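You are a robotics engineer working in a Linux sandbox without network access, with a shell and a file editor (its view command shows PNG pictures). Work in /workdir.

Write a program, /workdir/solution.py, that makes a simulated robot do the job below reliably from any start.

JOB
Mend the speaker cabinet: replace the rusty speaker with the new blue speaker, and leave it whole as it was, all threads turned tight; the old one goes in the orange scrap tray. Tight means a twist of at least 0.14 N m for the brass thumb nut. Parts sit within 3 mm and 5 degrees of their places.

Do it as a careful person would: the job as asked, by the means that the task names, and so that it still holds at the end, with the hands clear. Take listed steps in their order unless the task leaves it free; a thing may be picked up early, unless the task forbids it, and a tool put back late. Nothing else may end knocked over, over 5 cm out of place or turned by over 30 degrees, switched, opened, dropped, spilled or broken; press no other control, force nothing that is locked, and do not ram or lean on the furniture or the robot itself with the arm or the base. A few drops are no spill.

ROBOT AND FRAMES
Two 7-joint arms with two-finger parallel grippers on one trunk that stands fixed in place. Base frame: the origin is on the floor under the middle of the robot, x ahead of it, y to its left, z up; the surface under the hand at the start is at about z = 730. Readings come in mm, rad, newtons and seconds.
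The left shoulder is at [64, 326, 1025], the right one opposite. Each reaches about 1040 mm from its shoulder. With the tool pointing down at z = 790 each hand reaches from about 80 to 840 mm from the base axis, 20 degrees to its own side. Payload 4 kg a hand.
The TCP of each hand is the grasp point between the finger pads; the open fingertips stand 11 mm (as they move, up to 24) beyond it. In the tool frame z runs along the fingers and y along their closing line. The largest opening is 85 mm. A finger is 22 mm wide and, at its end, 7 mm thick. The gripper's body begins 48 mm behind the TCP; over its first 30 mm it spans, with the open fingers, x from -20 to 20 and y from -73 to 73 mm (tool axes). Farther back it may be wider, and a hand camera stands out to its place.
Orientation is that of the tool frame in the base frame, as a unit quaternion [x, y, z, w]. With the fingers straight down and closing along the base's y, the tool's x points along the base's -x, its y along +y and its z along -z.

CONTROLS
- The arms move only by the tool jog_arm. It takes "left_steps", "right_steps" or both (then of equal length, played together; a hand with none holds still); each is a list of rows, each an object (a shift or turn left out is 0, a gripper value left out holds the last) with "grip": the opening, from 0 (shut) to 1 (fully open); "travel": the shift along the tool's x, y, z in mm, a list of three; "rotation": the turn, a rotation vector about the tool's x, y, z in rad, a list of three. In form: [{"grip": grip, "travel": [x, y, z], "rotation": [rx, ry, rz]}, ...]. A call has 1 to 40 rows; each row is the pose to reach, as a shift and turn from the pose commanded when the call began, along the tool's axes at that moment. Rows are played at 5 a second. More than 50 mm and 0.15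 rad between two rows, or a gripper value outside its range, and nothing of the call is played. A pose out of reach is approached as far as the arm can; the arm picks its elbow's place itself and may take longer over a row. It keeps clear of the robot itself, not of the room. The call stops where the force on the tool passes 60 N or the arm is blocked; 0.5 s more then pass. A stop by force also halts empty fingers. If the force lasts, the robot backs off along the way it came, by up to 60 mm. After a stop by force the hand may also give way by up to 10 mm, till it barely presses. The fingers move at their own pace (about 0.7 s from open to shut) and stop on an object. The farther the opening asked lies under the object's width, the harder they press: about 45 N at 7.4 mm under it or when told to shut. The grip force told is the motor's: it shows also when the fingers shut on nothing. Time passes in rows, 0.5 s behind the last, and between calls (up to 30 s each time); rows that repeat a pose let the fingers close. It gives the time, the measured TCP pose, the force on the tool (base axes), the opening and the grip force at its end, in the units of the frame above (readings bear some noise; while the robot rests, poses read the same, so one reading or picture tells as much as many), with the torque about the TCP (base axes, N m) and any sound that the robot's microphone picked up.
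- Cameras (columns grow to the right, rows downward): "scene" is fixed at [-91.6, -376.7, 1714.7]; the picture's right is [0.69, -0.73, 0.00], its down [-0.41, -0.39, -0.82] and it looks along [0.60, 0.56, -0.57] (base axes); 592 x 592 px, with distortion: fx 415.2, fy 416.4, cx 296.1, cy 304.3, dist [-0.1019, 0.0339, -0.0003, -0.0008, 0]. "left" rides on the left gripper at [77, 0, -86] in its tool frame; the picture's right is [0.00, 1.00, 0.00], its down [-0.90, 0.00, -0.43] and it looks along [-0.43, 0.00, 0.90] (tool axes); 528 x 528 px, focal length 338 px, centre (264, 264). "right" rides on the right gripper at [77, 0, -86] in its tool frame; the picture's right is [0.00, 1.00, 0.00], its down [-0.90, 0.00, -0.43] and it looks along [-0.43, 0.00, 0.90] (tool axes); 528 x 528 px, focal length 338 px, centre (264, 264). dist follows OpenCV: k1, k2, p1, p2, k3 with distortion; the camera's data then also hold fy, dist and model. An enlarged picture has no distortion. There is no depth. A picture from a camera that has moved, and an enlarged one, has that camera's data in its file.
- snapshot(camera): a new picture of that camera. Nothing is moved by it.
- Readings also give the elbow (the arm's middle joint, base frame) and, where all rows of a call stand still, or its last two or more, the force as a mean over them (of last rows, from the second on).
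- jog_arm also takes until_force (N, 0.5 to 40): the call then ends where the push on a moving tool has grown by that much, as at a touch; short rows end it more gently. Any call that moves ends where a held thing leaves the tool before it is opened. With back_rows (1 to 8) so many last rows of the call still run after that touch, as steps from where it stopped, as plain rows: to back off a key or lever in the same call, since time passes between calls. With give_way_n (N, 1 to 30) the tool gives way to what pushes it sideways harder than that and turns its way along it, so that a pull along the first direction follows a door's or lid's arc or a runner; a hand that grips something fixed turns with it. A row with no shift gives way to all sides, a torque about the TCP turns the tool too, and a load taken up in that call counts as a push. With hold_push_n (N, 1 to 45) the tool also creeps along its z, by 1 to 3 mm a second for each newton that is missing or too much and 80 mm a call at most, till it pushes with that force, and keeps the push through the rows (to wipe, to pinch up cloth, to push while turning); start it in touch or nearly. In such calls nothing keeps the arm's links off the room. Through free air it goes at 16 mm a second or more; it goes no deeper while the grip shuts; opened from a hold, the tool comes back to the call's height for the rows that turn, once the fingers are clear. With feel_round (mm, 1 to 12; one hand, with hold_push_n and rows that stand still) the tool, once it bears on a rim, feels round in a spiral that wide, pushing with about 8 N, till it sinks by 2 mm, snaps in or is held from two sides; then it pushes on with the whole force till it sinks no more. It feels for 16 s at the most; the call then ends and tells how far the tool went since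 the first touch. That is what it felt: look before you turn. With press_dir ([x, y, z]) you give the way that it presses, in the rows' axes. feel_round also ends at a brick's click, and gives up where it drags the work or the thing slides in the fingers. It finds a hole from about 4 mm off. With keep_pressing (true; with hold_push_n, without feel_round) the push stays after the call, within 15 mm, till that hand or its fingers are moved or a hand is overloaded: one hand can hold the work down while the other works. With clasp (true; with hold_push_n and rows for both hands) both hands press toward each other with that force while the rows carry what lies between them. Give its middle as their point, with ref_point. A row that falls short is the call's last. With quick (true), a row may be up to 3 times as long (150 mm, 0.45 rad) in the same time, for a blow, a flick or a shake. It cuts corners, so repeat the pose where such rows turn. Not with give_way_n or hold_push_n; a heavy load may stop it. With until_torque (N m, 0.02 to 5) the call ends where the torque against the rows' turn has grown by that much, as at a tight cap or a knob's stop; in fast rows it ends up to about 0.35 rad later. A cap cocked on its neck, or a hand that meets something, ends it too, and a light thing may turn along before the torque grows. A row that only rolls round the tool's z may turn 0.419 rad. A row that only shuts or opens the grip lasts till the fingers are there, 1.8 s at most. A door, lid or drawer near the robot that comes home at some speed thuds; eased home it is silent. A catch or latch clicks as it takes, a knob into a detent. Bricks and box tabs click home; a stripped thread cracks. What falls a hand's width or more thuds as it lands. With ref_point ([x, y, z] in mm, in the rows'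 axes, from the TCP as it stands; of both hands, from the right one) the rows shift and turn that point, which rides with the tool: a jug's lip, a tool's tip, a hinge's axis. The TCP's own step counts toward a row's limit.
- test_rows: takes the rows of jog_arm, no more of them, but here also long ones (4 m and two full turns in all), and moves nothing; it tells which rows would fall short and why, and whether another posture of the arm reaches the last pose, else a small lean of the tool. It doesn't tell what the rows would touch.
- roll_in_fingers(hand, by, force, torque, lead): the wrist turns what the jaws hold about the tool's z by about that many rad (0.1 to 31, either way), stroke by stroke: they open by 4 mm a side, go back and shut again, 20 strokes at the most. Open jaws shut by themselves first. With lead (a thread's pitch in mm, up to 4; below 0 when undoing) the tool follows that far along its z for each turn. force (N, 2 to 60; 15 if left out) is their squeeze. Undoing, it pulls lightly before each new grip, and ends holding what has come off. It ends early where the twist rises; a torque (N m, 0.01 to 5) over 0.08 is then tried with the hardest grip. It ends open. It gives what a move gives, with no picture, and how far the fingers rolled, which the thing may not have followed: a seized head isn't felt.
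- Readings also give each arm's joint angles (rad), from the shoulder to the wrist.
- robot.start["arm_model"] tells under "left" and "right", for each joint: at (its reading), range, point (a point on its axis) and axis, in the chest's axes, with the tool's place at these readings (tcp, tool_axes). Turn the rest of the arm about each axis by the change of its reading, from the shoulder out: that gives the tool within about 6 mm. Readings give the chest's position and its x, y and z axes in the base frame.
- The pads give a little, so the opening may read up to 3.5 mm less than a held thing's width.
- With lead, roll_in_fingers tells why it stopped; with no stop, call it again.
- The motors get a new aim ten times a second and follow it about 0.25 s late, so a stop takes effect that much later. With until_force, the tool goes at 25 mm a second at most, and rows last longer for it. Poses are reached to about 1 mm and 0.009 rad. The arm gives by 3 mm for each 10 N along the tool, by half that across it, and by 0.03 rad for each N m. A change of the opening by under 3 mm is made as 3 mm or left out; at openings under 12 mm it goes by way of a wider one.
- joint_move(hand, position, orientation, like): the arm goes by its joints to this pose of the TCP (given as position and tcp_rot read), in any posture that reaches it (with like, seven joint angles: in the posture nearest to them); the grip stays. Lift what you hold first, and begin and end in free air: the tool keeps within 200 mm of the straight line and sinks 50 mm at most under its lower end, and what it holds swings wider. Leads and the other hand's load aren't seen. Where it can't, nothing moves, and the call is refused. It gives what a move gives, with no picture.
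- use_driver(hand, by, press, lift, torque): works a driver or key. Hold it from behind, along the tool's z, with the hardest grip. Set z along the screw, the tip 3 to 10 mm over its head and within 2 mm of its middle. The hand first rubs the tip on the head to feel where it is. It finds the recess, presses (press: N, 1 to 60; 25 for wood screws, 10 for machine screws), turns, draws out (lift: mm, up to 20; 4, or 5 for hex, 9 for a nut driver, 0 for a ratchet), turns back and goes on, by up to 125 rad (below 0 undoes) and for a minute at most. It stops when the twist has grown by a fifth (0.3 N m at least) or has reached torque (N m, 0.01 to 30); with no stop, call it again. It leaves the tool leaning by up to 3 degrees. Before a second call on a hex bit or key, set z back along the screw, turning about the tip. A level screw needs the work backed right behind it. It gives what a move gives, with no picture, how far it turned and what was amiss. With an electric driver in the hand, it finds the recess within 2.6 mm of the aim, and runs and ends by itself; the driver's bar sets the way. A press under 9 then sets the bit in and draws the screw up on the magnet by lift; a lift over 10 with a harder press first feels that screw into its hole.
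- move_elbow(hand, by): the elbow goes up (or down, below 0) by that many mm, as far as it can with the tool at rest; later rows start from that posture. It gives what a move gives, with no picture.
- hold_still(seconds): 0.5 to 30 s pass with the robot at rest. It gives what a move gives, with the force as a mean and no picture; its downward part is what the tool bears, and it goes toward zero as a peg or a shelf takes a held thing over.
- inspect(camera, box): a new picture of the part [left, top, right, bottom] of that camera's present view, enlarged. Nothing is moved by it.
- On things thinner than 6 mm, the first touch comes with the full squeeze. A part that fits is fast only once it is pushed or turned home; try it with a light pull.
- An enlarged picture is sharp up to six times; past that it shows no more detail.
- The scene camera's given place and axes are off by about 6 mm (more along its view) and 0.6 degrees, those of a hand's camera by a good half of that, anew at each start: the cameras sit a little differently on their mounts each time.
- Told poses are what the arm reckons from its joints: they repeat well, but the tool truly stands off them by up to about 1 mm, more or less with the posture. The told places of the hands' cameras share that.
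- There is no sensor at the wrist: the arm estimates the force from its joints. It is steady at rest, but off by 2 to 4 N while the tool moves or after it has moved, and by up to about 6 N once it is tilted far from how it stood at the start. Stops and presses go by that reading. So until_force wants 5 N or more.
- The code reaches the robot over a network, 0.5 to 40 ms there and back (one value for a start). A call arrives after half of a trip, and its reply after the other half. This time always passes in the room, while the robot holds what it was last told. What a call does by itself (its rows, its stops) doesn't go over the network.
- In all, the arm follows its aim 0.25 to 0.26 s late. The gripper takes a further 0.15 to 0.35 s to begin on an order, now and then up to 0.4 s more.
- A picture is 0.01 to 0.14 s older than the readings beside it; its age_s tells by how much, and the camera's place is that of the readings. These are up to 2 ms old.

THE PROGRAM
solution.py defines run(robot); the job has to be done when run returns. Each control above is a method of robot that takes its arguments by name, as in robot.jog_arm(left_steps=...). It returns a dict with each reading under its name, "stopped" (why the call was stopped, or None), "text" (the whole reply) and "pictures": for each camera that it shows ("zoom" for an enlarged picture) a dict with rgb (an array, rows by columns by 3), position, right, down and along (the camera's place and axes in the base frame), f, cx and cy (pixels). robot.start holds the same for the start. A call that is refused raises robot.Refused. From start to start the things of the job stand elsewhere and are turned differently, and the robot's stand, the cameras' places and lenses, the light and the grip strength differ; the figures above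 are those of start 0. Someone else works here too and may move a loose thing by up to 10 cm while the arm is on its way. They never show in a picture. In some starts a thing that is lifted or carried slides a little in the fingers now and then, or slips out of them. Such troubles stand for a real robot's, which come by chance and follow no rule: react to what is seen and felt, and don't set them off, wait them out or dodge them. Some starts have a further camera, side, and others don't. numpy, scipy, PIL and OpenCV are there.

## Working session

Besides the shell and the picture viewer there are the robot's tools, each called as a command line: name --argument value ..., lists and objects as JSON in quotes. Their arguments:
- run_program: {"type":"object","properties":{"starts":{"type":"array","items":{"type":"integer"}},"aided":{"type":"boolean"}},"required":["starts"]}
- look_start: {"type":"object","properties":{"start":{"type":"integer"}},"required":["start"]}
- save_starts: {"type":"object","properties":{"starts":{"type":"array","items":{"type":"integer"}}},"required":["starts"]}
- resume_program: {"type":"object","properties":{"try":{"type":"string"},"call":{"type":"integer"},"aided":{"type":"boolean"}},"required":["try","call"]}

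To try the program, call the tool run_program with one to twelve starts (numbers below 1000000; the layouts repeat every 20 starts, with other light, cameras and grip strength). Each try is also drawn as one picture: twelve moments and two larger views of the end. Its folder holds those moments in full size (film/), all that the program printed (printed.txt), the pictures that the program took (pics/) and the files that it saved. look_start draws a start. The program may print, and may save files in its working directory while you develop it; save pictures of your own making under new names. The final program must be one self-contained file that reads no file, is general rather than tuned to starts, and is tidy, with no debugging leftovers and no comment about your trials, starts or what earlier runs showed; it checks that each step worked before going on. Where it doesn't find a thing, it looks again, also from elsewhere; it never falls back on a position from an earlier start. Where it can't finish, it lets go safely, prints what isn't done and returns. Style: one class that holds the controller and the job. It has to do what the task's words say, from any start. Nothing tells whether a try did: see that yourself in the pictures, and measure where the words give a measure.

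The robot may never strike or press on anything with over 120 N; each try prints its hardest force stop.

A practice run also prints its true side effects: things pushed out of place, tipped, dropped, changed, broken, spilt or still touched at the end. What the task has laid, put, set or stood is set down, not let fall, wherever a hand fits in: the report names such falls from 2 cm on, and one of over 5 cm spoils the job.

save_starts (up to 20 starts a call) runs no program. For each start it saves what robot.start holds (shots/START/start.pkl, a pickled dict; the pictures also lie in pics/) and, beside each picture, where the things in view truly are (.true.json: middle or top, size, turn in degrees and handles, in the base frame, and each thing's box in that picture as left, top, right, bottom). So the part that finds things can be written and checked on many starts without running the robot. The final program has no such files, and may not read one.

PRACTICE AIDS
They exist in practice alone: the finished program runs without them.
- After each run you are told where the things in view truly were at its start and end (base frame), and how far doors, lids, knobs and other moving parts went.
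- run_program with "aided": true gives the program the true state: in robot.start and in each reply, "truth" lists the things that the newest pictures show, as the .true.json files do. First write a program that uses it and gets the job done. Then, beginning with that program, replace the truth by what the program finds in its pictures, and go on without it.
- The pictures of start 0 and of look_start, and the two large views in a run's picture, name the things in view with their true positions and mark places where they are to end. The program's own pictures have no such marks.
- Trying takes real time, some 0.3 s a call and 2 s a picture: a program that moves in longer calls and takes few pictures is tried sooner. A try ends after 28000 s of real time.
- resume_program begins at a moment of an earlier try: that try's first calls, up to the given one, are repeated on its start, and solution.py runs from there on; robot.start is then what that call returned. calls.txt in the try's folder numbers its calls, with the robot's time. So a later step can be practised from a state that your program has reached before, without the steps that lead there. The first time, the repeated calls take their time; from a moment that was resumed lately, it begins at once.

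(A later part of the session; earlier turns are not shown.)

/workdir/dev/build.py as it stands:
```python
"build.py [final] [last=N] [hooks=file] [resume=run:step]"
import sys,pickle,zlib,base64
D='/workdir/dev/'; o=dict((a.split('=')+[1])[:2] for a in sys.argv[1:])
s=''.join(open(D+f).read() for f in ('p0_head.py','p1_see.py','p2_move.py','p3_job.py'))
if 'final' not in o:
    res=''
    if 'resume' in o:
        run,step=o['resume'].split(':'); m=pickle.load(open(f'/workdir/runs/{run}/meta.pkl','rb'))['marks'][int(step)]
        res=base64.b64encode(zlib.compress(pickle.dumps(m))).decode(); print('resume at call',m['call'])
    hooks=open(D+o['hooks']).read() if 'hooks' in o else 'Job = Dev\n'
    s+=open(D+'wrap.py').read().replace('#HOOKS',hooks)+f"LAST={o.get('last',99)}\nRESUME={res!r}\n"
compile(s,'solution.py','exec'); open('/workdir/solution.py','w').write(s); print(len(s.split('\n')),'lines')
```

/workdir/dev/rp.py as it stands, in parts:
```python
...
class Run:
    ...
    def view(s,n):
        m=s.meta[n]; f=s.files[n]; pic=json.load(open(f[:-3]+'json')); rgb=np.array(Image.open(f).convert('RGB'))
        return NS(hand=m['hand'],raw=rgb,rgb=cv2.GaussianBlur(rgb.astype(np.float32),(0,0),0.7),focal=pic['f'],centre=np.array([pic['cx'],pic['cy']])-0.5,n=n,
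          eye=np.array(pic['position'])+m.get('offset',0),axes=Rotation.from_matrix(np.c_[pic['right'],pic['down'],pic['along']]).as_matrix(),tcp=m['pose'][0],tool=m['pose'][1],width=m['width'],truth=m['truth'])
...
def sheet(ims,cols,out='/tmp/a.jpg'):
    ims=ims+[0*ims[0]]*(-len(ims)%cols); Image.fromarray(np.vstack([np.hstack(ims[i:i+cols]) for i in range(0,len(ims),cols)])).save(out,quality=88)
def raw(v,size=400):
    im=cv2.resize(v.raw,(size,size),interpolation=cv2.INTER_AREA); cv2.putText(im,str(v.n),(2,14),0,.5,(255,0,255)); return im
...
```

run_program --starts '[360,361,362,363,364,365,366,367,374,376,378,379]'

```text
start 360: the program ran to its end; ended at 1590 s after 748 calls; force stops 0; side effects: none; picture: runs/029_start360/film.png
truly, at the start (base frame, mm): new blue speaker middle [736.0, -125.0, 766.0], turned -8.0 degrees; brass thumb nut middle [632.0, 239.0, 774.0], turned -90.0 degrees; brass thumb nut middle [632.0, 141.0, 774.0], turned -90.0 degrees; brown back panel middle [681.0, 190.0, 818.0], turned -90.0 degrees; rusty speaker middle [681.0, 190.0, 782.0], turned -90.0 degrees; cab scrap top [568.0, -120.0, 746.0], turned -90.0 degrees; orange scrap tray middle [568.0, -120.0, 756.0], turned -90.0 degrees; cream speaker cabinet middle [670.0, 190.0, 779.0], turned -90.0 degrees; speaker cabinet work board middle [646.0, 190.0, 744.0], turned -90.0 degrees; black power plug middle [840.0, -80.0, 736.0], turned 0.0 degrees
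truly, at the end (base frame, mm): new blue speaker middle [681.0, 190.0, 782.0], turned 0.0 degrees; brass thumb nut middle [632.0, 240.0, 774.0], turned 41.0 degrees; brass thumb nut middle [631.0, 142.0, 774.0], turned 33.0 degrees; brown back panel middle [681.0, 191.0, 818.0], turned -90.0 degrees; rusty speaker middle [569.0, -121.0, 770.0], turned -90.0 degrees; cab scrap top [568.0, -120.0, 746.0], turned -90.0 degrees; cream speaker cabinet middle [670.0, 191.0, 779.0], turned -90.0 degrees; speaker cabinet work board middle [646.0, 190.0, 744.0], turned -90.0 degrees; orange scrap tray middle [568.0, -120.0, 756.0], turned -90.0 degrees
The cabinet is mended.
t 1590.3

start 361: the program ran to its end; ended at 1585 s after 744 calls; force stops 0; side effects: none; picture: runs/029_start361/film.png
truly, at the start (base frame, mm): new blue speaker middle [813.0, -154.0, 766.0], turned -92.0 degrees; brass thumb nut middle [632.0, 189.0, 774.0], turned -90.0 degrees; brass thumb nut middle [632.0, 91.0, 774.0], turned -90.0 degrees; brown back panel middle [681.0, 140.0, 818.0], turned -90.0 degrees; rusty speaker middle [681.0, 140.0, 782.0], turned -90.0 degrees; cab scrap top [568.0, -170.0, 746.0], turned -90.0 degrees; orange scrap tray middle [568.0, -170.0, 756.0], turned -90.0 degrees; cream speaker cabinet middle [670.0, 140.0, 779.0], turned -90.0 degrees; speaker cabinet work board middle [646.0, 140.0, 744.0], turned -90.0 degrees
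truly, at the end (base frame, mm): new blue speaker middle [682.0, 141.0, 782.0], turned -90.0 degrees; brass thumb nut middle [632.0, 190.0, 774.0], turned 38.0 degrees; brass thumb nut middle [632.0, 92.0, 774.0], turned 30.0 degrees; brown back panel middle [681.0, 141.0, 818.0], turned -90.0 degrees; rusty speaker middle [569.0, -171.0, 770.0], turned -90.0 degrees; cab scrap top [568.0, -170.0, 746.0], turned -90.0 degrees; cream speaker cabinet middle [670.0, 141.0, 779.0], turned -90.0 degrees; speaker cabinet work board middle [646.0, 140.0, 744.0], turned -90.0 degrees
The cabinet is mended.
t 1584.6

start 362: the program ran to its end; ended at 1561 s after 749 calls; force stops 0; side effects: none; picture: runs/029_start362/film.png
truly, at the start (base frame, mm): new blue speaker middle [800.0, -152.0, 766.0], turned 5.0 degrees; brass thumb nut middle [632.0, 189.0, 774.0], turned -90.0 degrees; brass thumb nut middle [632.0, 91.0, 774.0], turned -90.0 degrees; brown back panel middle [681.0, 140.0, 818.0], turned -90.0 degrees; rusty speaker middle [681.0, 140.0, 782.0], turned -90.0 degrees; cab scrap top [568.0, -170.0, 746.0], turned -90.0 degrees; orange scrap tray middle [568.0, -170.0, 756.0], turned -90.0 degrees; cream speaker cabinet middle [670.0, 140.0, 779.0], turned -90.0 degrees; speaker cabinet work board middle [646.0, 140.0, 744.0], turned -90.0 degrees
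truly, at the end (base frame, mm): new blue speaker middle [679.0, 141.0, 782.0], turned 0.0 degrees; brass thumb nut middle [631.0, 190.0, 774.0], turned 36.0 degrees; brass thumb nut middle [630.0, 92.0, 774.0], turned 29.0 degrees; brown back panel middle [680.0, 141.0, 818.0], turned -90.0 degrees; rusty speaker middle [569.0, -171.0, 770.0], turned -90.0 degrees; cab scrap top [568.0, -170.0, 746.0], turned -90.0 degrees; cream speaker cabinet middle [669.0, 141.0, 779.0], turned -90.0 degrees; speaker cabinet work board middle [645.0, 140.0, 744.0], turned -90.0 degrees
The cabinet is mended.
t 1561.5

start 363: the program ran to its end; ended at 1667 s after 809 calls; force stops 0; side effects: none; picture: runs/029_start363/film.png
truly, at the start (base frame, mm): new blue speaker middle [744.0, -159.0, 766.0], turned 48.0 degrees; brass thumb nut middle [632.0, 189.0, 774.0], turned -90.0 degrees; brass thumb nut middle [632.0, 91.0, 774.0], turned -90.0 degrees; brown back panel middle [681.0, 140.0, 818.0], turned -90.0 degrees; rusty speaker middle [681.0, 140.0, 782.0], turned -90.0 degrees; cab scrap top [568.0, -170.0, 746.0], turned -90.0 degrees; cream speaker cabinet middle [670.0, 140.0, 779.0], turned -90.0 degrees; speaker cabinet work board middle [646.0, 140.0, 744.0], turned -90.0 degrees; orange scrap tray middle [568.0, -170.0, 756.0], turned -90.0 degrees
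truly, at the end (base frame, mm): new blue speaker middle [680.0, 141.0, 782.0], turned 90.0 degrees; brass thumb nut middle [631.0, 190.0, 774.0], turned 36.0 degrees; brass thumb nut middle [631.0, 92.0, 774.0], turned 30.0 degrees; brown back panel middle [680.0, 141.0, 818.0], turned -90.0 degrees; rusty speaker middle [568.0, -170.0, 770.0], turned -90.0 degrees; cab scrap top [568.0, -170.0, 746.0], turned -90.0 degrees; cream speaker cabinet middle [670.0, 141.0, 779.0], turned -90.0 degrees; speaker cabinet work board middle [646.0, 140.0, 744.0], turned -90.0 degrees
The cabinet is mended.
t 1666.8

start 364: the program ran to its end; ended at 1595 s after 746 calls; force stops 0; side effects: none; picture: runs/029_start364/film.png
truly, at the start (base frame, mm): new blue speaker middle [744.0, -128.0, 766.0], turned -31.0 degrees; brass thumb nut middle [632.0, 189.0, 774.0], turned -90.0 degrees; brass thumb nut middle [632.0, 91.0, 774.0], turned -90.0 degrees; brown back panel middle [681.0, 140.0, 818.0], turned -90.0 degrees; rusty speaker middle [681.0, 140.0, 782.0], turned -90.0 degrees; cab scrap top [568.0, -170.0, 746.0], turned -90.0 degrees; orange scrap tray middle [568.0, -170.0, 756.0], turned -90.0 degrees; cream speaker cabinet middle [670.0, 140.0, 779.0], turned -90.0 degrees; speaker cabinet work board middle [646.0, 140.0, 744.0], turned -90.0 degrees
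truly, at the end (base frame, mm): new blue speaker middle [680.0, 141.0, 782.0], turned 0.0 degrees; brass thumb nut middle [631.0, 189.0, 774.0], turned 38.0 degrees; brass thumb nut middle [631.0, 91.0, 774.0], turned 31.0 degrees; brown back panel middle [680.0, 140.0, 818.0], turned -90.0 degrees; rusty speaker middle [568.0, -171.0, 770.0], turned -90.0 degrees; cab scrap top [568.0, -170.0, 746.0], turned -90.0 degrees; cream speaker cabinet middle [669.0, 140.0, 779.0], turned -90.0 degrees; speaker cabinet work board middle [646.0, 140.0, 744.0], turned -90.0 degrees
The cabinet is mended.
t 1594.5

start 365: the program ran to its end; ended at 1646 s after 790 calls; force stops 0; side effects: none; picture: runs/029_start365/film.png
truly, at the start (base frame, mm): new blue speaker middle [737.0, 25.0, 766.0], turned 99.0 degrees; brass thumb nut middle [632.0, 289.0, 774.0], turned -90.0 degrees; brass thumb nut middle [632.0, 191.0, 774.0], turned -90.0 degrees; brown back panel middle [681.0, 240.0, 818.0], turned -90.0 degrees; rusty speaker middle [681.0, 240.0, 782.0], turned -90.0 degrees; cab scrap top [568.0, -70.0, 746.0], turned -90.0 degrees; cream speaker cabinet middle [670.0, 240.0, 779.0], turned -90.0 degrees; speaker cabinet work board middle [646.0, 240.0, 744.0], turned -90.0 degrees; orange scrap tray middle [568.0, -70.0, 756.0], turned -90.0 degrees
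truly, at the end (base frame, mm): new blue speaker middle [679.0, 241.0, 782.0], turned 90.0 degrees; brass thumb nut middle [631.0, 289.0, 774.0], turned 47.0 degrees; brass thumb nut middle [631.0, 191.0, 774.0], turned 41.0 degrees; brown back panel middle [680.0, 240.0, 818.0], turned -90.0 degrees; rusty speaker middle [568.0, -70.0, 770.0], turned -90.0 degrees; cab scrap top [568.0, -70.0, 746.0], turned -90.0 degrees; cream speaker cabinet middle [669.0, 240.0, 779.0], turned -90.0 degrees; speaker cabinet work board middle [646.0, 240.0, 744.0], turned -90.0 degrees; orange scrap tray middle [568.0, -70.0, 756.0], turned -90.0 degrees
Setback: nut 2 slipped out of the fingers.
The cabinet is mended.
t 1646.2

start 366: the program ran to its end; ended at 1545 s after 736 calls; force stops 0; side effects: none; picture: runs/029_start366/film.png
truly, at the start (base frame, mm): new blue speaker middle [736.0, -50.0, 766.0], turned -90.0 degrees; brass thumb nut middle [632.0, 239.0, 774.0], turned -90.0 degrees; brass thumb nut middle [632.0, 141.0, 774.0], turned -90.0 degrees; brown back panel middle [681.0, 190.0, 818.0], turned -90.0 degrees; rusty speaker middle [681.0, 190.0, 782.0], turned -90.0 degrees; cab scrap top [568.0, -120.0, 746.0], turned -90.0 degrees; cream speaker cabinet middle [670.0, 190.0, 779.0], turned -90.0 degrees; speaker cabinet work board middle [646.0, 190.0, 744.0], turned -90.0 degrees; orange scrap tray middle [568.0, -120.0, 756.0], turned -90.0 degrees
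truly, at the end (base frame, mm): new blue speaker middle [680.0, 190.0, 782.0], turned -90.0 degrees; brass thumb nut middle [632.0, 240.0, 774.0], turned 44.0 degrees; brass thumb nut middle [632.0, 142.0, 774.0], turned 34.0 degrees; brown back panel middle [681.0, 191.0, 818.0], turned -90.0 degrees; rusty speaker middle [568.0, -121.0, 770.0], turned -90.0 degrees; cab scrap top [568.0, -120.0, 746.0], turned -90.0 degrees; cream speaker cabinet middle [670.0, 191.0, 779.0], turned -90.0 degrees; speaker cabinet work board middle [646.0, 190.0, 744.0], turned -90.0 degrees; orange scrap tray middle [568.0, -120.0, 756.0], turned -90.0 degrees
The cabinet is mended.
t 1544.7

start 367: the program ran to its end; ended at 1754 s after 839 calls; force stops 0; side effects: none; picture: runs/029_start367/film.png
truly, at the start (base frame, mm): new blue speaker middle [760.0, -193.0, 766.0], turned 170.0 degrees; brass thumb nut middle [632.0, 139.0, 774.0], turned -90.0 degrees; brass thumb nut middle [632.0, 41.0, 774.0], turned -90.0 degrees; brown back panel middle [681.0, 90.0, 818.0], turned -90.0 degrees; rusty speaker middle [681.0, 90.0, 782.0], turned -90.0 degrees; cab scrap top [568.0, -220.0, 746.0], turned -90.0 degrees; orange scrap tray middle [568.0, -220.0, 756.0], turned -90.0 degrees; cream speaker cabinet middle [670.0, 90.0, 779.0], turned -90.0 degrees; speaker cabinet work board middle [646.0, 90.0, 744.0], turned -90.0 degrees
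truly, at the end (base frame, mm): new blue speaker middle [680.0, 89.0, 782.0], turned 180.0 degrees; brass thumb nut middle [631.0, 139.0, 774.0], turned 32.0 degrees; brass thumb nut middle [631.0, 41.0, 774.0], turned 27.0 degrees; brown back panel middle [680.0, 90.0, 818.0], turned -90.0 degrees; rusty speaker middle [569.0, -220.0, 770.0], turned -90.0 degrees; cab scrap top [568.0, -220.0, 746.0], turned -90.0 degrees; cream speaker cabinet middle [669.0, 90.0, 779.0], turned -90.0 degrees; speaker cabinet work board middle [646.0, 90.0, 744.0], turned -90.0 degrees; purple jack plug middle [840.0, 372.0, 736.0], turned -180.0 degrees
The cabinet is mended.
t 1753.8

start 374: the program ran to its end; ended at 1758 s after 833 calls; force stops 0; side effects: none; picture: runs/029_start374/film.png
truly, at the start (base frame, mm): new blue speaker middle [736.0, -200.0, 766.0], turned -90.0 degrees; brass thumb nut middle [632.0, 89.0, 774.0], turned -90.0 degrees; brass thumb nut middle [632.0, -9.0, 774.0], turned -90.0 degrees; brown back panel middle [681.0, 40.0, 818.0], turned -90.0 degrees; rusty speaker middle [681.0, 40.0, 782.0], turned -90.0 degrees; cab scrap top [568.0, -270.0, 746.0], turned -90.0 degrees; orange scrap tray middle [568.0, -270.0, 756.0], turned -90.0 degrees; cream speaker cabinet middle [670.0, 40.0, 779.0], turned -90.0 degrees; speaker cabinet work board middle [646.0, 40.0, 744.0], turned -90.0 degrees; black power plug middle [840.0, -230.0, 736.0], turned 0.0 degrees
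truly, at the end (base frame, mm): new blue speaker middle [682.0, 39.0, 782.0], turned -90.0 degrees; brass thumb nut middle [632.0, 88.0, 774.0], turned 29.0 degrees; brass thumb nut middle [632.0, -10.0, 774.0], turned 43.0 degrees; brown back panel middle [681.0, 39.0, 818.0], turned -90.0 degrees; rusty speaker middle [568.0, -270.0, 770.0], turned -90.0 degrees; cab scrap top [568.0, -270.0, 746.0], turned -90.0 degrees; cream speaker cabinet middle [670.0, 39.0, 779.0], turned -90.0 degrees; speaker cabinet work board middle [646.0, 39.0, 744.0], turned -90.0 degrees; purple jack plug middle [840.0, 322.0, 736.0], turned -180.0 degrees
The cabinet is mended.
t 1758.0

start 376: the program ran to its end; ended at 1818 s after 890 calls; force stops 0; side effects: none; picture: runs/029_start376/film.png
truly, at the start (base frame, mm): new blue speaker middle [749.0, -189.0, 766.0], turned 26.0 degrees; brass thumb nut middle [632.0, 139.0, 774.0], turned -90.0 degrees; brass thumb nut middle [632.0, 41.0, 774.0], turned -90.0 degrees; brown back panel middle [681.0, 90.0, 818.0], turned -90.0 degrees; rusty speaker middle [681.0, 90.0, 782.0], turned -90.0 degrees; cab scrap top [568.0, -220.0, 746.0], turned -90.0 degrees; orange scrap tray middle [568.0, -220.0, 756.0], turned -90.0 degrees; cream speaker cabinet middle [670.0, 90.0, 779.0], turned -90.0 degrees; speaker cabinet work board middle [646.0, 90.0, 744.0], turned -90.0 degrees
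truly, at the end (base frame, mm): new blue speaker middle [680.0, 90.0, 782.0], turned 0.0 degrees; brass thumb nut middle [631.0, 140.0, 774.0], turned 32.0 degrees; brass thumb nut middle [631.0, 42.0, 774.0], turned 26.0 degrees; brown back panel middle [680.0, 91.0, 818.0], turned -90.0 degrees; rusty speaker middle [569.0, -220.0, 770.0], turned -90.0 degrees; cab scrap top [568.0, -220.0, 746.0], turned -90.0 degrees; cream speaker cabinet middle [669.0, 91.0, 779.0], turned -90.0 degrees; speaker cabinet work board middle [646.0, 90.0, 744.0], turned -90.0 degrees; purple jack plug middle [840.0, 372.0, 736.0], turned -180.0 degrees
Setback: the back panel is no longer where it was.
The cabinet is mended.
t 1818.1

start 378: the program ran to its end; ended at 1583 s after 741 calls; force stops 0; side effects: none; picture: runs/029_start378/film.png
truly, at the start (base frame, mm): new blue speaker middle [733.0, -180.0, 766.0], turned -173.0 degrees; brass thumb nut middle [632.0, 189.0, 774.0], turned -90.0 degrees; brass thumb nut middle [632.0, 91.0, 774.0], turned -90.0 degrees; brown back panel middle [681.0, 140.0, 818.0], turned -90.0 degrees; rusty speaker middle [681.0, 140.0, 782.0], turned -90.0 degrees; cab scrap top [568.0, -170.0, 746.0], turned -90.0 degrees; cream speaker cabinet middle [670.0, 140.0, 779.0], turned -90.0 degrees; speaker cabinet work board middle [646.0, 140.0, 744.0], turned -90.0 degrees; orange scrap tray middle [568.0, -170.0, 756.0], turned -90.0 degrees
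truly, at the end (base frame, mm): new blue speaker middle [681.0, 140.0, 782.0], turned -180.0 degrees; brass thumb nut middle [632.0, 189.0, 774.0], turned 38.0 degrees; brass thumb nut middle [632.0, 91.0, 774.0], turned 30.0 degrees; brown back panel middle [681.0, 140.0, 818.0], turned -90.0 degrees; rusty speaker middle [569.0, -171.0, 770.0], turned -90.0 degrees; cab scrap top [568.0, -170.0, 746.0], turned -90.0 degrees; cream speaker cabinet middle [670.0, 140.0, 779.0], turned -90.0 degrees; speaker cabinet work board middle [646.0, 140.0, 744.0], turned -90.0 degrees
The cabinet is mended.
t 1583.1

start 379: the program ran to its end; ended at 1731 s after 849 calls; force stops 0; side effects: none; picture: runs/029_start379/film.png
truly, at the start (base frame, mm): new blue speaker middle [789.0, -217.0, 766.0], turned 161.0 degrees; brass thumb nut middle [632.0, 139.0, 774.0], turned -90.0 degrees; brass thumb nut middle [632.0, 41.0, 774.0], turned -90.0 degrees; brown back panel middle [681.0, 90.0, 818.0], turned -90.0 degrees; rusty speaker middle [681.0, 90.0, 782.0], turned -90.0 degrees; cab scrap top [568.0, -220.0, 746.0], turned -90.0 degrees; orange scrap tray middle [568.0, -220.0, 756.0], turned -90.0 degrees; cream speaker cabinet middle [670.0, 90.0, 779.0], turned -90.0 degrees; speaker cabinet work board middle [646.0, 90.0, 744.0], turned -90.0 degrees
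truly, at the end (base frame, mm): new blue speaker middle [682.0, 90.0, 782.0], turned 180.0 degrees; brass thumb nut middle [632.0, 139.0, 774.0], turned 32.0 degrees; brass thumb nut middle [632.0, 41.0, 774.0], turned 26.0 degrees; brown back panel middle [681.0, 90.0, 818.0], turned -90.0 degrees; rusty speaker middle [569.0, -221.0, 770.0], turned -90.0 degrees; cab scrap top [568.0, -220.0, 746.0], turned -90.0 degrees; cream speaker cabinet middle [670.0, 90.0, 779.0], turned -90.0 degrees; speaker cabinet work board middle [646.0, 90.0, 744.0], turned -90.0 degrees; purple jack plug middle [840.0, 372.0, 736.0], turned -180.0 degrees
The cabinet is mended.
t 1731.2
```

```bash
cd /workdir/dev; cp ../solution.py sol_029.py; python3 an.py 029 | cut -c1-230
```

```text
029_start360 Tmax 0.35 short (-0.9, 1.7)
029_start361 Tmax 0.27 short (-2.0, 0.5)
029_start362 Tmax 0.23 short (-0.2, 0.7)
029_start363 Tmax 0.35 short (-0.8, 7.7)
  s11 c580 > measure nut 2 False [682.4 431.3 777.1] lean 44.5 [578, 582] 0.00 0.06 0.00 0.03 0.00 0.05 0.00 0.03 0.02 0.01 0.00 0.03 0.00 0.01 0.00 0.02
  s11 c590 > measure nut 2 True [758.4 364.9 754.5] lean 179.8 head 95 [588, 592] 0.92 0.90 0.40 0.39 0.42 0.38 0.37 0.34
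  s11 c594 > refine nut 2 True [758.3 364.8 754.5] lean 179.8 head 95 [596] 0.97
  s11 c617 > measure nut 2 True [683.1 425.9 751.7] lean 90.8 head 99 [615, 619] 0.96 0.96 0.58 0.50 0.44 0.41 0.31 0.35 
  s11 c622 > refine nut 2 True [683.1 426.3 751.7] lean 90.8 head 99 [624] 0.96
029_start364 Tmax 0.26 short (-1.4, 0.2)
029_start365 Tmax 0.33 short (-1.6, 0.5)
  s11 c581 l jog_ 2 [692.3 525.2 860.2] [-22.8  -0.2   0.1] F [-1.   2.8  2.2] T 0.01 w 0.0  ['stopped in row 2 (left hand): the held thing left the tool; the commanded pose is now the measured one']
  s11 c581 RuntimeError: nut 2 slipped out of the fingers
  s11 c592 > measure nut 2 False [677.2 510.8 754.2] lean 96.5 [590, 594] 0.25 0.30 0.33 0.36 0.26 0.30 0.35 0.27 0.27 0.23 0.26 0.28 0.26 0.21 0.24 0.28
  s11 c602 > measure nut 2 True [672.6 512.5 750.5] lean 89.4 head -134 [600, 604] 0.84 0.85 0.53 0.48 0.72 0.85 0.36 0.3
  s11 c606 > refine nut 2 True [673.5 513.  750.5] lean 89.4 head -134 [608] 0.92
029_start366 Tmax 0.41 short (-1.2, 1.5)
029_start367 Tmax 0.29 short (-2.2, 0.3) s11:refine stud=0.61
029_start374 Tmax 0.43 short (-1.7, 0.2) s11:refine stud=0.57
029_start376 Tmax 0.25 short (-0.9, 0.2)
  s14 c841 > refine the back panel False [554.  378.8 757.6] lean 0.1 [843] 0.02
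  s14 c841 RuntimeError: the back panel is no longer where it was
  s14 c853 > measure the back panel False [571.  402.6 758.6] lean 1.9 [851, 855] 0.41 0.42 0.19 0.10 0.42 0.43 0.18 0.21 0.43 0.42 0.42 0.43 0.17 0.10 0.07 0.07
029_start378 Tmax 0.35 short (-1.3, 0.4)
029_start379 Tmax 0.3 short (-1.2, 0.6)
```

View /workdir/runs/029_start376/film.png

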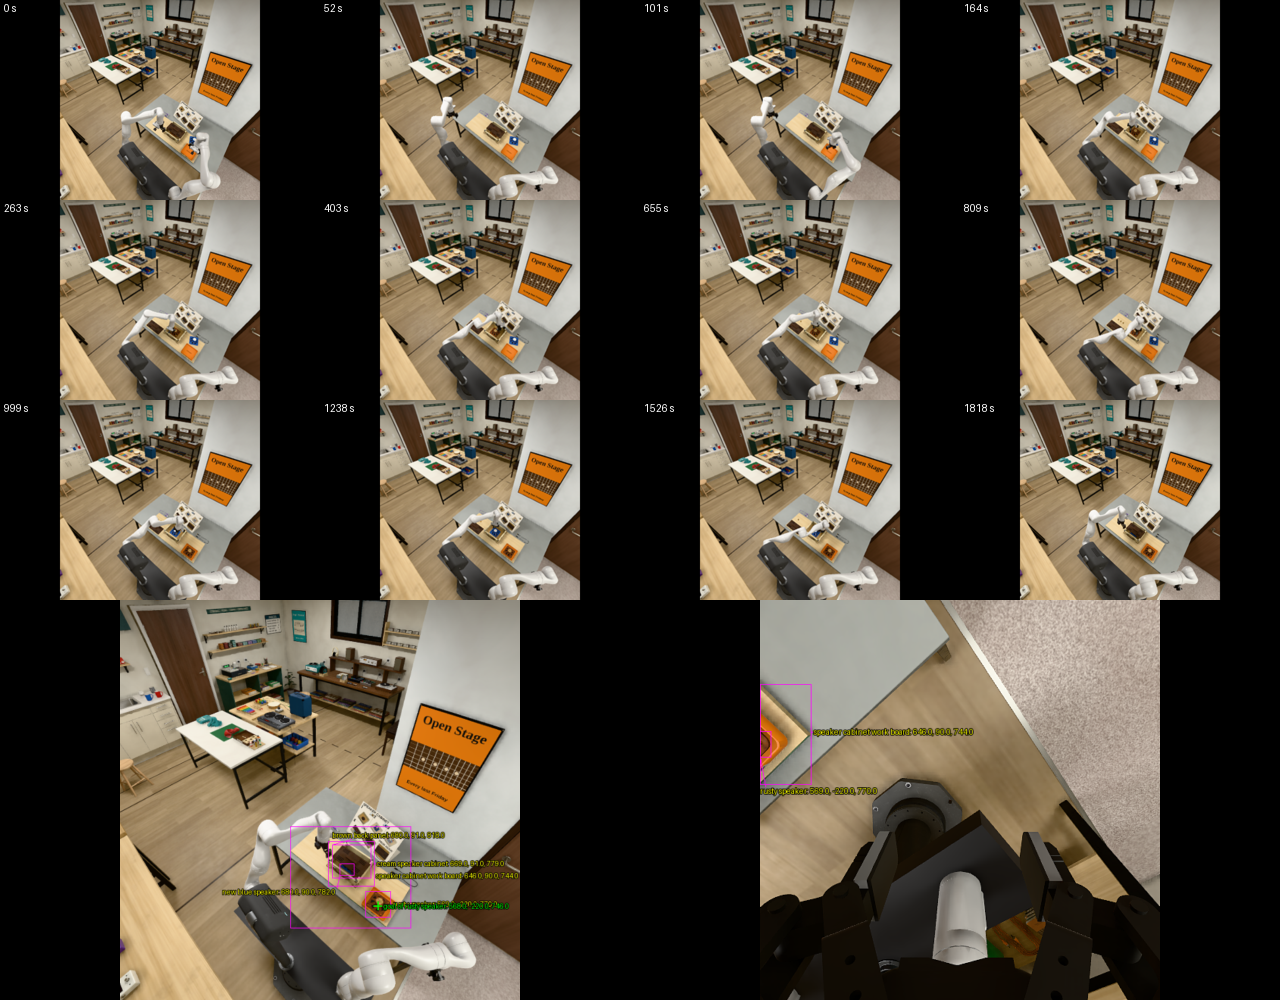

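```bash
cd /workdir/runs/029_start363; grep -n -E "short|nut 2|====" log.txt | cut -c1-150 | sed -n 1,75p | grep -v search
```

```text
1:==== step 0 call 0
23:==== step 1 call 27
59:==== step 2 call 71
78:   short -0.3 [0.  0.5]
88:==== step 3 call 101
139:   short -0.1 [-0.3 -0. ]
149:==== step 4 call 162
155:   > measure nut 2 True [730.2  91.3 774.5] yaw -0.0 lean 0.1 head -16 [166, 169] 0.77 0.77 0.43 0.25 0.37 0.35 0.43 0.26 0.77 0.77 0.35 0.37 0.37
199:   short 0.3 [0.2 0.1]
208:   > measure nut 2 True [689.7 426.2 755. ] yaw 0.0 lean 0.1 head -51 [218, 222] 0.92 0.94 0.41 0.24 0.40 0.28 0.36 0.26 0.93 0.94 0.36 0.38 0.39 
209:==== step 5 call 222
260:   short -0.1 [ 0.4 -0.1]
270:==== step 6 call 283
323:   short 0.1 [0.  0.3]
333:==== step 7 call 346
360:   short -0.1 [ 0.7 -0.6]
374:==== step 8 call 392
401:   short -0.3 [-0.1 -0.1]
413:==== step 9 call 436
438:   short 0.2 [ 0.1 -0.7]
481:==== step 10 call 507
502:   short -0.8 [ 0.2 -0.2]
545:==== step 11 call 574
552:   > measure nut 2 False [682.4 431.3 777.1] yaw 120.2 lean 44.5 head -59 [578, 582] 0.00 0.06 0.00 0.03 0.00 0.05 0.00 0.03 0.02 0.01 0.00 0.03 0
560:   > measure nut 2 True [758.4 364.9 754.5] yaw 9.1 lean 179.8 head 95 [588, 592] 0.92 0.90 0.40 0.39 0.42 0.38 0.37 0.34 0.90 0.90 0.44 0.26 0.33
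563:   > refine nut 2 True [758.3 364.8 754.5] yaw 9.2 lean 179.8 head 95 [596] 0.97
575:   short 7.7 [0.8 1. ]
586:   > measure nut 2 True [683.1 425.9 751.7] yaw -81.1 lean 90.8 head 99 [615, 619] 0.96 0.96 0.58 0.50 0.44 0.41 0.31 0.35 0.95 0.96 0.45 0.35 0.4
590:   > refine nut 2 True [683.1 426.3 751.7] yaw -81.1 lean 90.8 head 99 [624] 0.96
599:   short 0.1 [ 0.8 -0.5]
609:   > measure nut 2 True [690.8 426.5 754.3] yaw -0.0 lean 0.1 head -72 [639, 643] 0.87 0.84 0.40 0.29 0.45 0.32 0.41 0.40 0.85 0.84 0.40 0.24 0.43
613:   > refine nut 2 True [690.9 426.5 754.3] yaw -0.0 lean 0.1 head -72 [648] 0.99
621:   > refine nut 2 True [730.4  92.4 814.4] yaw -28.2 lean 0.2 head 170 [658] 0.96
624:   short 0.3 [0.6 0.3]
664:   > measure nut 2 True [729.6  91.9 774.6] yaw 0.0 lean 0.6 head 15 [698, 701] 0.82 0.79 0.39 0.26 0.45 0.34 0.36 0.37 0.85 0.79 0.46 0.34 0.33 0
665:==== step 12 call 701
686:   short -0.2 [ 0.2 -0.5]
729:==== step 13 call 768
734:==== step 14 call 775
754:   short 1.6 [0.6 0.2]
765:==== step 15 call 808
```

```bash
cd /workdir/runs/029_start363; sed -n '481,503p;540,553p' log.txt | cut -c1-140 | grep -v search; cd /workdir/dev; python3 - <<'E'
from rp import *
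r=Run('029_start363'); print([n for n in r.meta if 500<n<595])
ns=[n for n in r.meta if 507<n<593]
sheet([raw(r.view(n),260) for n in ns],6)
E
```

```text
==== step 10 call 507
 508 1033.4 l jog_ 8 [686.9 369.8 837. ] [64.  -0.3  0.2] F [ 0.   0.3 -1.7] T -0.01 w 85.1 q [ 1.   1.1  1.4 -0.6]  
 509 1034.2 l jog_ 1 [687.9 370.2 830. ] [64.2 -0.1  0.1] F [-0.3  1.2  0.9] T -0.01 w 85.1 q [ 1.   1.1  1.4 -0.6] {'until_force': 15} 
 512 1039.8 l jog_20 [692.2 378.7 830.3] [-79.9  -0.    0.4] F [-1.   0.6 -1.6] T 0.01 w 85.1 q [0.6 1.  1.2 1.8]  
 513 1041.3 l jog_ 5 [693.1 380.2 830. ] [-115.8   -0.     0.4] F [-0.2  0.5 -0.1] T 0.04 w 85.1 q [0.4 1.  1.2 2.3]  
   > measure nut 3 True [690.6 375.1 754.3] yaw -0.0 lean 0.1 head -53 [511, 515] 0.92 0.88 0.39 0.28 0.35 0.20 0.41 0.32 0.90 0.88 0.39 0.2
 516 1044.2 l jog_ 1 [693.1 380.3 830.1] [-115.6   -0.     0.4] F [-0.2  0.5 -0.2] T 0.03 w 33.3 q [0.4 1.  1.2 2.3]  
 517 1046.9 l jog_11 [690.5 375.1 812.2] [-35.9  -0.1   0.1] F [-1.   0.2 -1.1] T -0.09 w 33.3 q [0.7 1.1 1.2 1.1]  
   > refine nut 3 True [690.6 375.3 754.3] yaw -0.0 lean 0.1 head -53 [519] 1.00
 520 1049.9 l jog_ 6 [690.2 375.3 776. ] [-36.1  -0.1   0.1] F [-0.3  0.1  0.3] T -0.03 w 33.3 q [0.7 1.1 1.2 1.1] {'until_force': 8} 
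 521 1051.4 l jog_ 1 [690.2 375.2 777.2] [-36.1  -0.1  -0. ] F [ 0.1  0.2 -0.2] T -0.07 w 18.5 q [0.7 1.1 1.2 1.1]  
 522 1053.5 l jog_ 8 [690.2 375.9 794.5] [-36.1  -0.1   0.1] F [-0.5  0.1 -3.1] T -0.05 w 18.5 q [0.7 1.1 1.2 1.1]  
 523 1054.5 l jog_ 2 [690.1 375.7 861.8] [-36.1  -0.3   0. ] F [-1.3  1.1 -1.2] T 0.04 w 18.5 q [0.7 1.  1.3 1. ]  
 524 1056.8 l jog_ 5 [730.7 191.6 861.8] [-51.7   0.3  -0. ] F [ 0.1 -0.3 -1.3] T -0.03 w 18.5 q [0.7 0.7 1.5 0.9]  
 525 1059.0 l jog_ 2 [729.5 189.5 837.4] [-51.7   0.1   0. ] F [-0.3  1.  -0.7] T -0.09 w 18.5 q [0.7 0.7 1.4 0.9] {'until_force': 15} 
   > refine the stud True [729.9 190.2 758.7] yaw 0.3 lean 0.0 head 0 [527] 0.93
   > refine nut 3 True [730.2 189.6 814.3] yaw -15.6 lean 0.2 head 172 [529] 0.92
 530 1062.0 l jog_ 2 [729.9 190.3 813.6] [-51.6   0.1   0. ] F [ 0.6  1.2 -0.8] T 0.00 w 18.5 q [0.7 0.7 1.4 0.9]  
 531 1064.1 l jog_ 9 [729.6 190.1 801.7] [-51.7   0.1   0. ] F [-0.9  0.5 -0.8] T 0.04 w 18.5 q [0.6 0.7 1.4 0.9] {'until_force': 5} ["stopp
   short -0.8 [ 0.2 -0.2]
 532 1065.2 l jog_ 1 [729.6 190.2 801.7] [-51.7   0.1   0. ] F [-0.9  0.4 -0.9] T 0.04 w 31.1 q [0.6 0.7 1.4 0.9]  
 571 1186.0 l jog_20 [728.  186.8 849.8] [32.2 -0.   0. ] F [-0.1  0.6 -1.1] T -0.12 w 85.1 q [ 0.8  0.7  1.5 -0.5]  
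 572 1187.5 l jog_ 5 [727.6 183.8 849.9] [68.  -0.1 -0.1] F [-1.1  1.2 -0.8] T -0.05 w 85.1 q [ 0.9  0.7  1.5 -1.1]  
   > measure nut 3 True [730.1 190.  774.9] yaw 0.0 lean 0.2 head 177 [570, 574] 0.88 0.91 0.34 0.35 0.42 0.44 0.35 0.32 0.87 0.91 0.34 0.39
==== step 11 call 574
 575 1191.5 l jog_ 6 [686.8 419.4 837.5] [68.9  0.1  0.1] F [-0.6  0.5 -0.5] T -0.01 w 85.1 q [ 0.9  1.   1.3 -0.6]  
 576 1193.0 l jog_ 1 [686.6 421.2 830.9] [68.9  0.1  0.1] F [ 0.3 -0.4 -1.1] T -0.03 w 85.1 q [ 0.9  1.   1.3 -0.6] {'until_force': 15} 
 579 1198.7 l jog_20 [691.4 430.1 830.7] [-75.6  -0.    0. ] F [ 0.   0.4 -1.2] T -0.06 w 85.1 q [0.4 1.  1.2 1.7]  
 580 1200.2 l jog_ 5 [692.2 432.5 830.1] [-111.3   -0.2   -0. ] F [-0.8  0.5 -2.1] T -0.01 w 85.1 q [0.3 1.  1.2 2.2]  
   > measure nut 2 False [682.4 431.3 777.1] yaw 120.2 lean 44.5 head -59 [578, 582] 0.00 0.06 0.00 0.03 0.00 0.05 0.00 0.03 0.02 0.01 0.00 
 583 1203.1 l jog_ 5 [690.1 458.2 886.5] [-91.5  25.3  -0.2] F [ 0.2 -0.1 -2.6] T -0.08 w 85.1 q [0.1 0.6 1.6 2. ]  
[503, 507, 511, 515, 519, 527, 529, 570, 574, 578, 582, 585, 588, 592]
```

View /tmp/a.jpg

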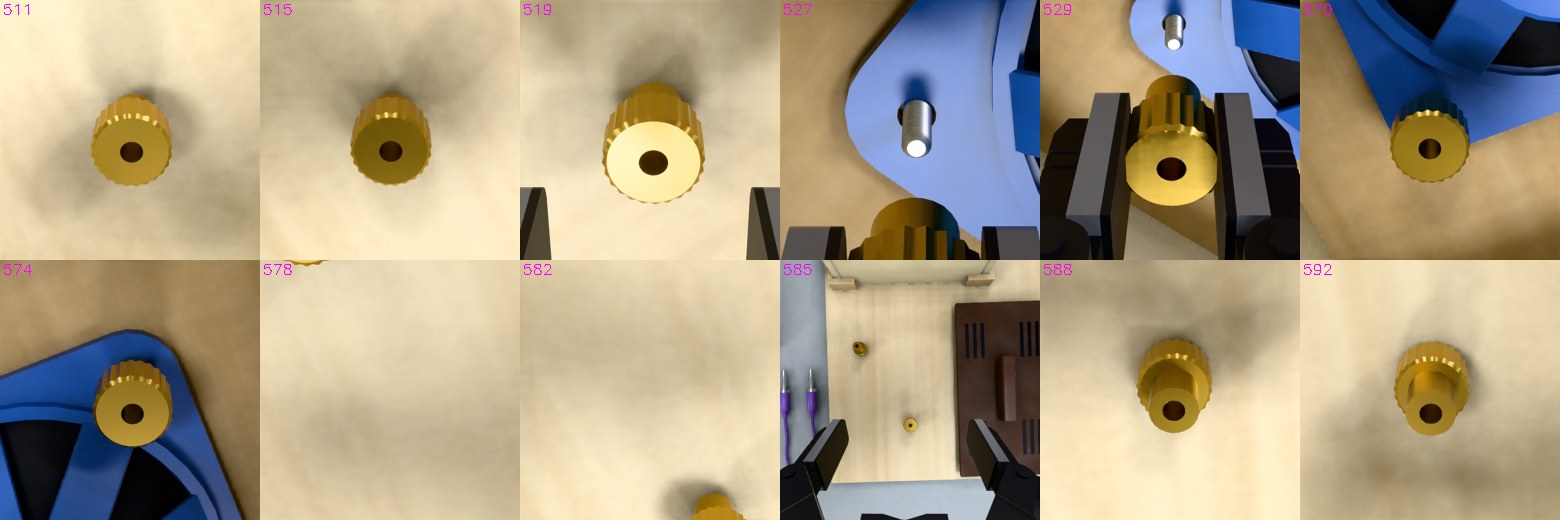

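```bash
cd /workdir/dev; python3 build.py final; cd ..; python3 - <<'E'
import ast,re
s=open('solution.py').read(); t=ast.parse(s)
names=[n.name for n in ast.walk(t) if isinstance(n,(ast.FunctionDef,ast.ClassDef))]
for n in t.body:
    if isinstance(n,ast.Assign):
        names+=[x.id for x in ast.walk(n.targets[0]) if isinstance(x,ast.Name)]
    if isinstance(n,(ast.Import,ast.ImportFrom)): names+=[a.asname or a.name for a in n.names]
print('used once:',[n for n in names if len(re.findall(r'\b'+n+r'\b',s))<2])
print('classes:',[n.name for n in t.body if isinstance(n,ast.ClassDef)],'longest line',max(map(len,s.split('\n'))))
E
grep -n -i -E "open\(|pickle|truth|trial|debug|TODO|start [0-9]|import os|print\(" solution.py; sed -n '/def camera(self/,/def visible/p' solution.py
```

```text
1206 lines
used once: ['__init__']
classes: ['SpeakerSwap'] longest line 120
1175:                print(f"Setback: {setback}.")
1179:                    print(f"While going clear: {hitch}.")
1201:        print("Not done: " + "; ".join(what for what, _ in steps) + "." if steps else "The cabinet is mended.")
    def camera(self, view, mount=None):
        """Place and axes of the camera of a view, corrected for how it sits on its mount."""
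        mount = self.mounts[view.hand] if mount is None else mount
        return view.eye + view.axes @ mount[:3], view.axes @ turn(mount[3:])

    def project(self, view, points, mount=None):
        eye, axes = self.camera(view, mount)
        local = (points - eye) @ axes
        return view.centre + view.focal * local[..., :2] / np.maximum(local[..., 2:], 1)

    def visible(self, view, points):
```

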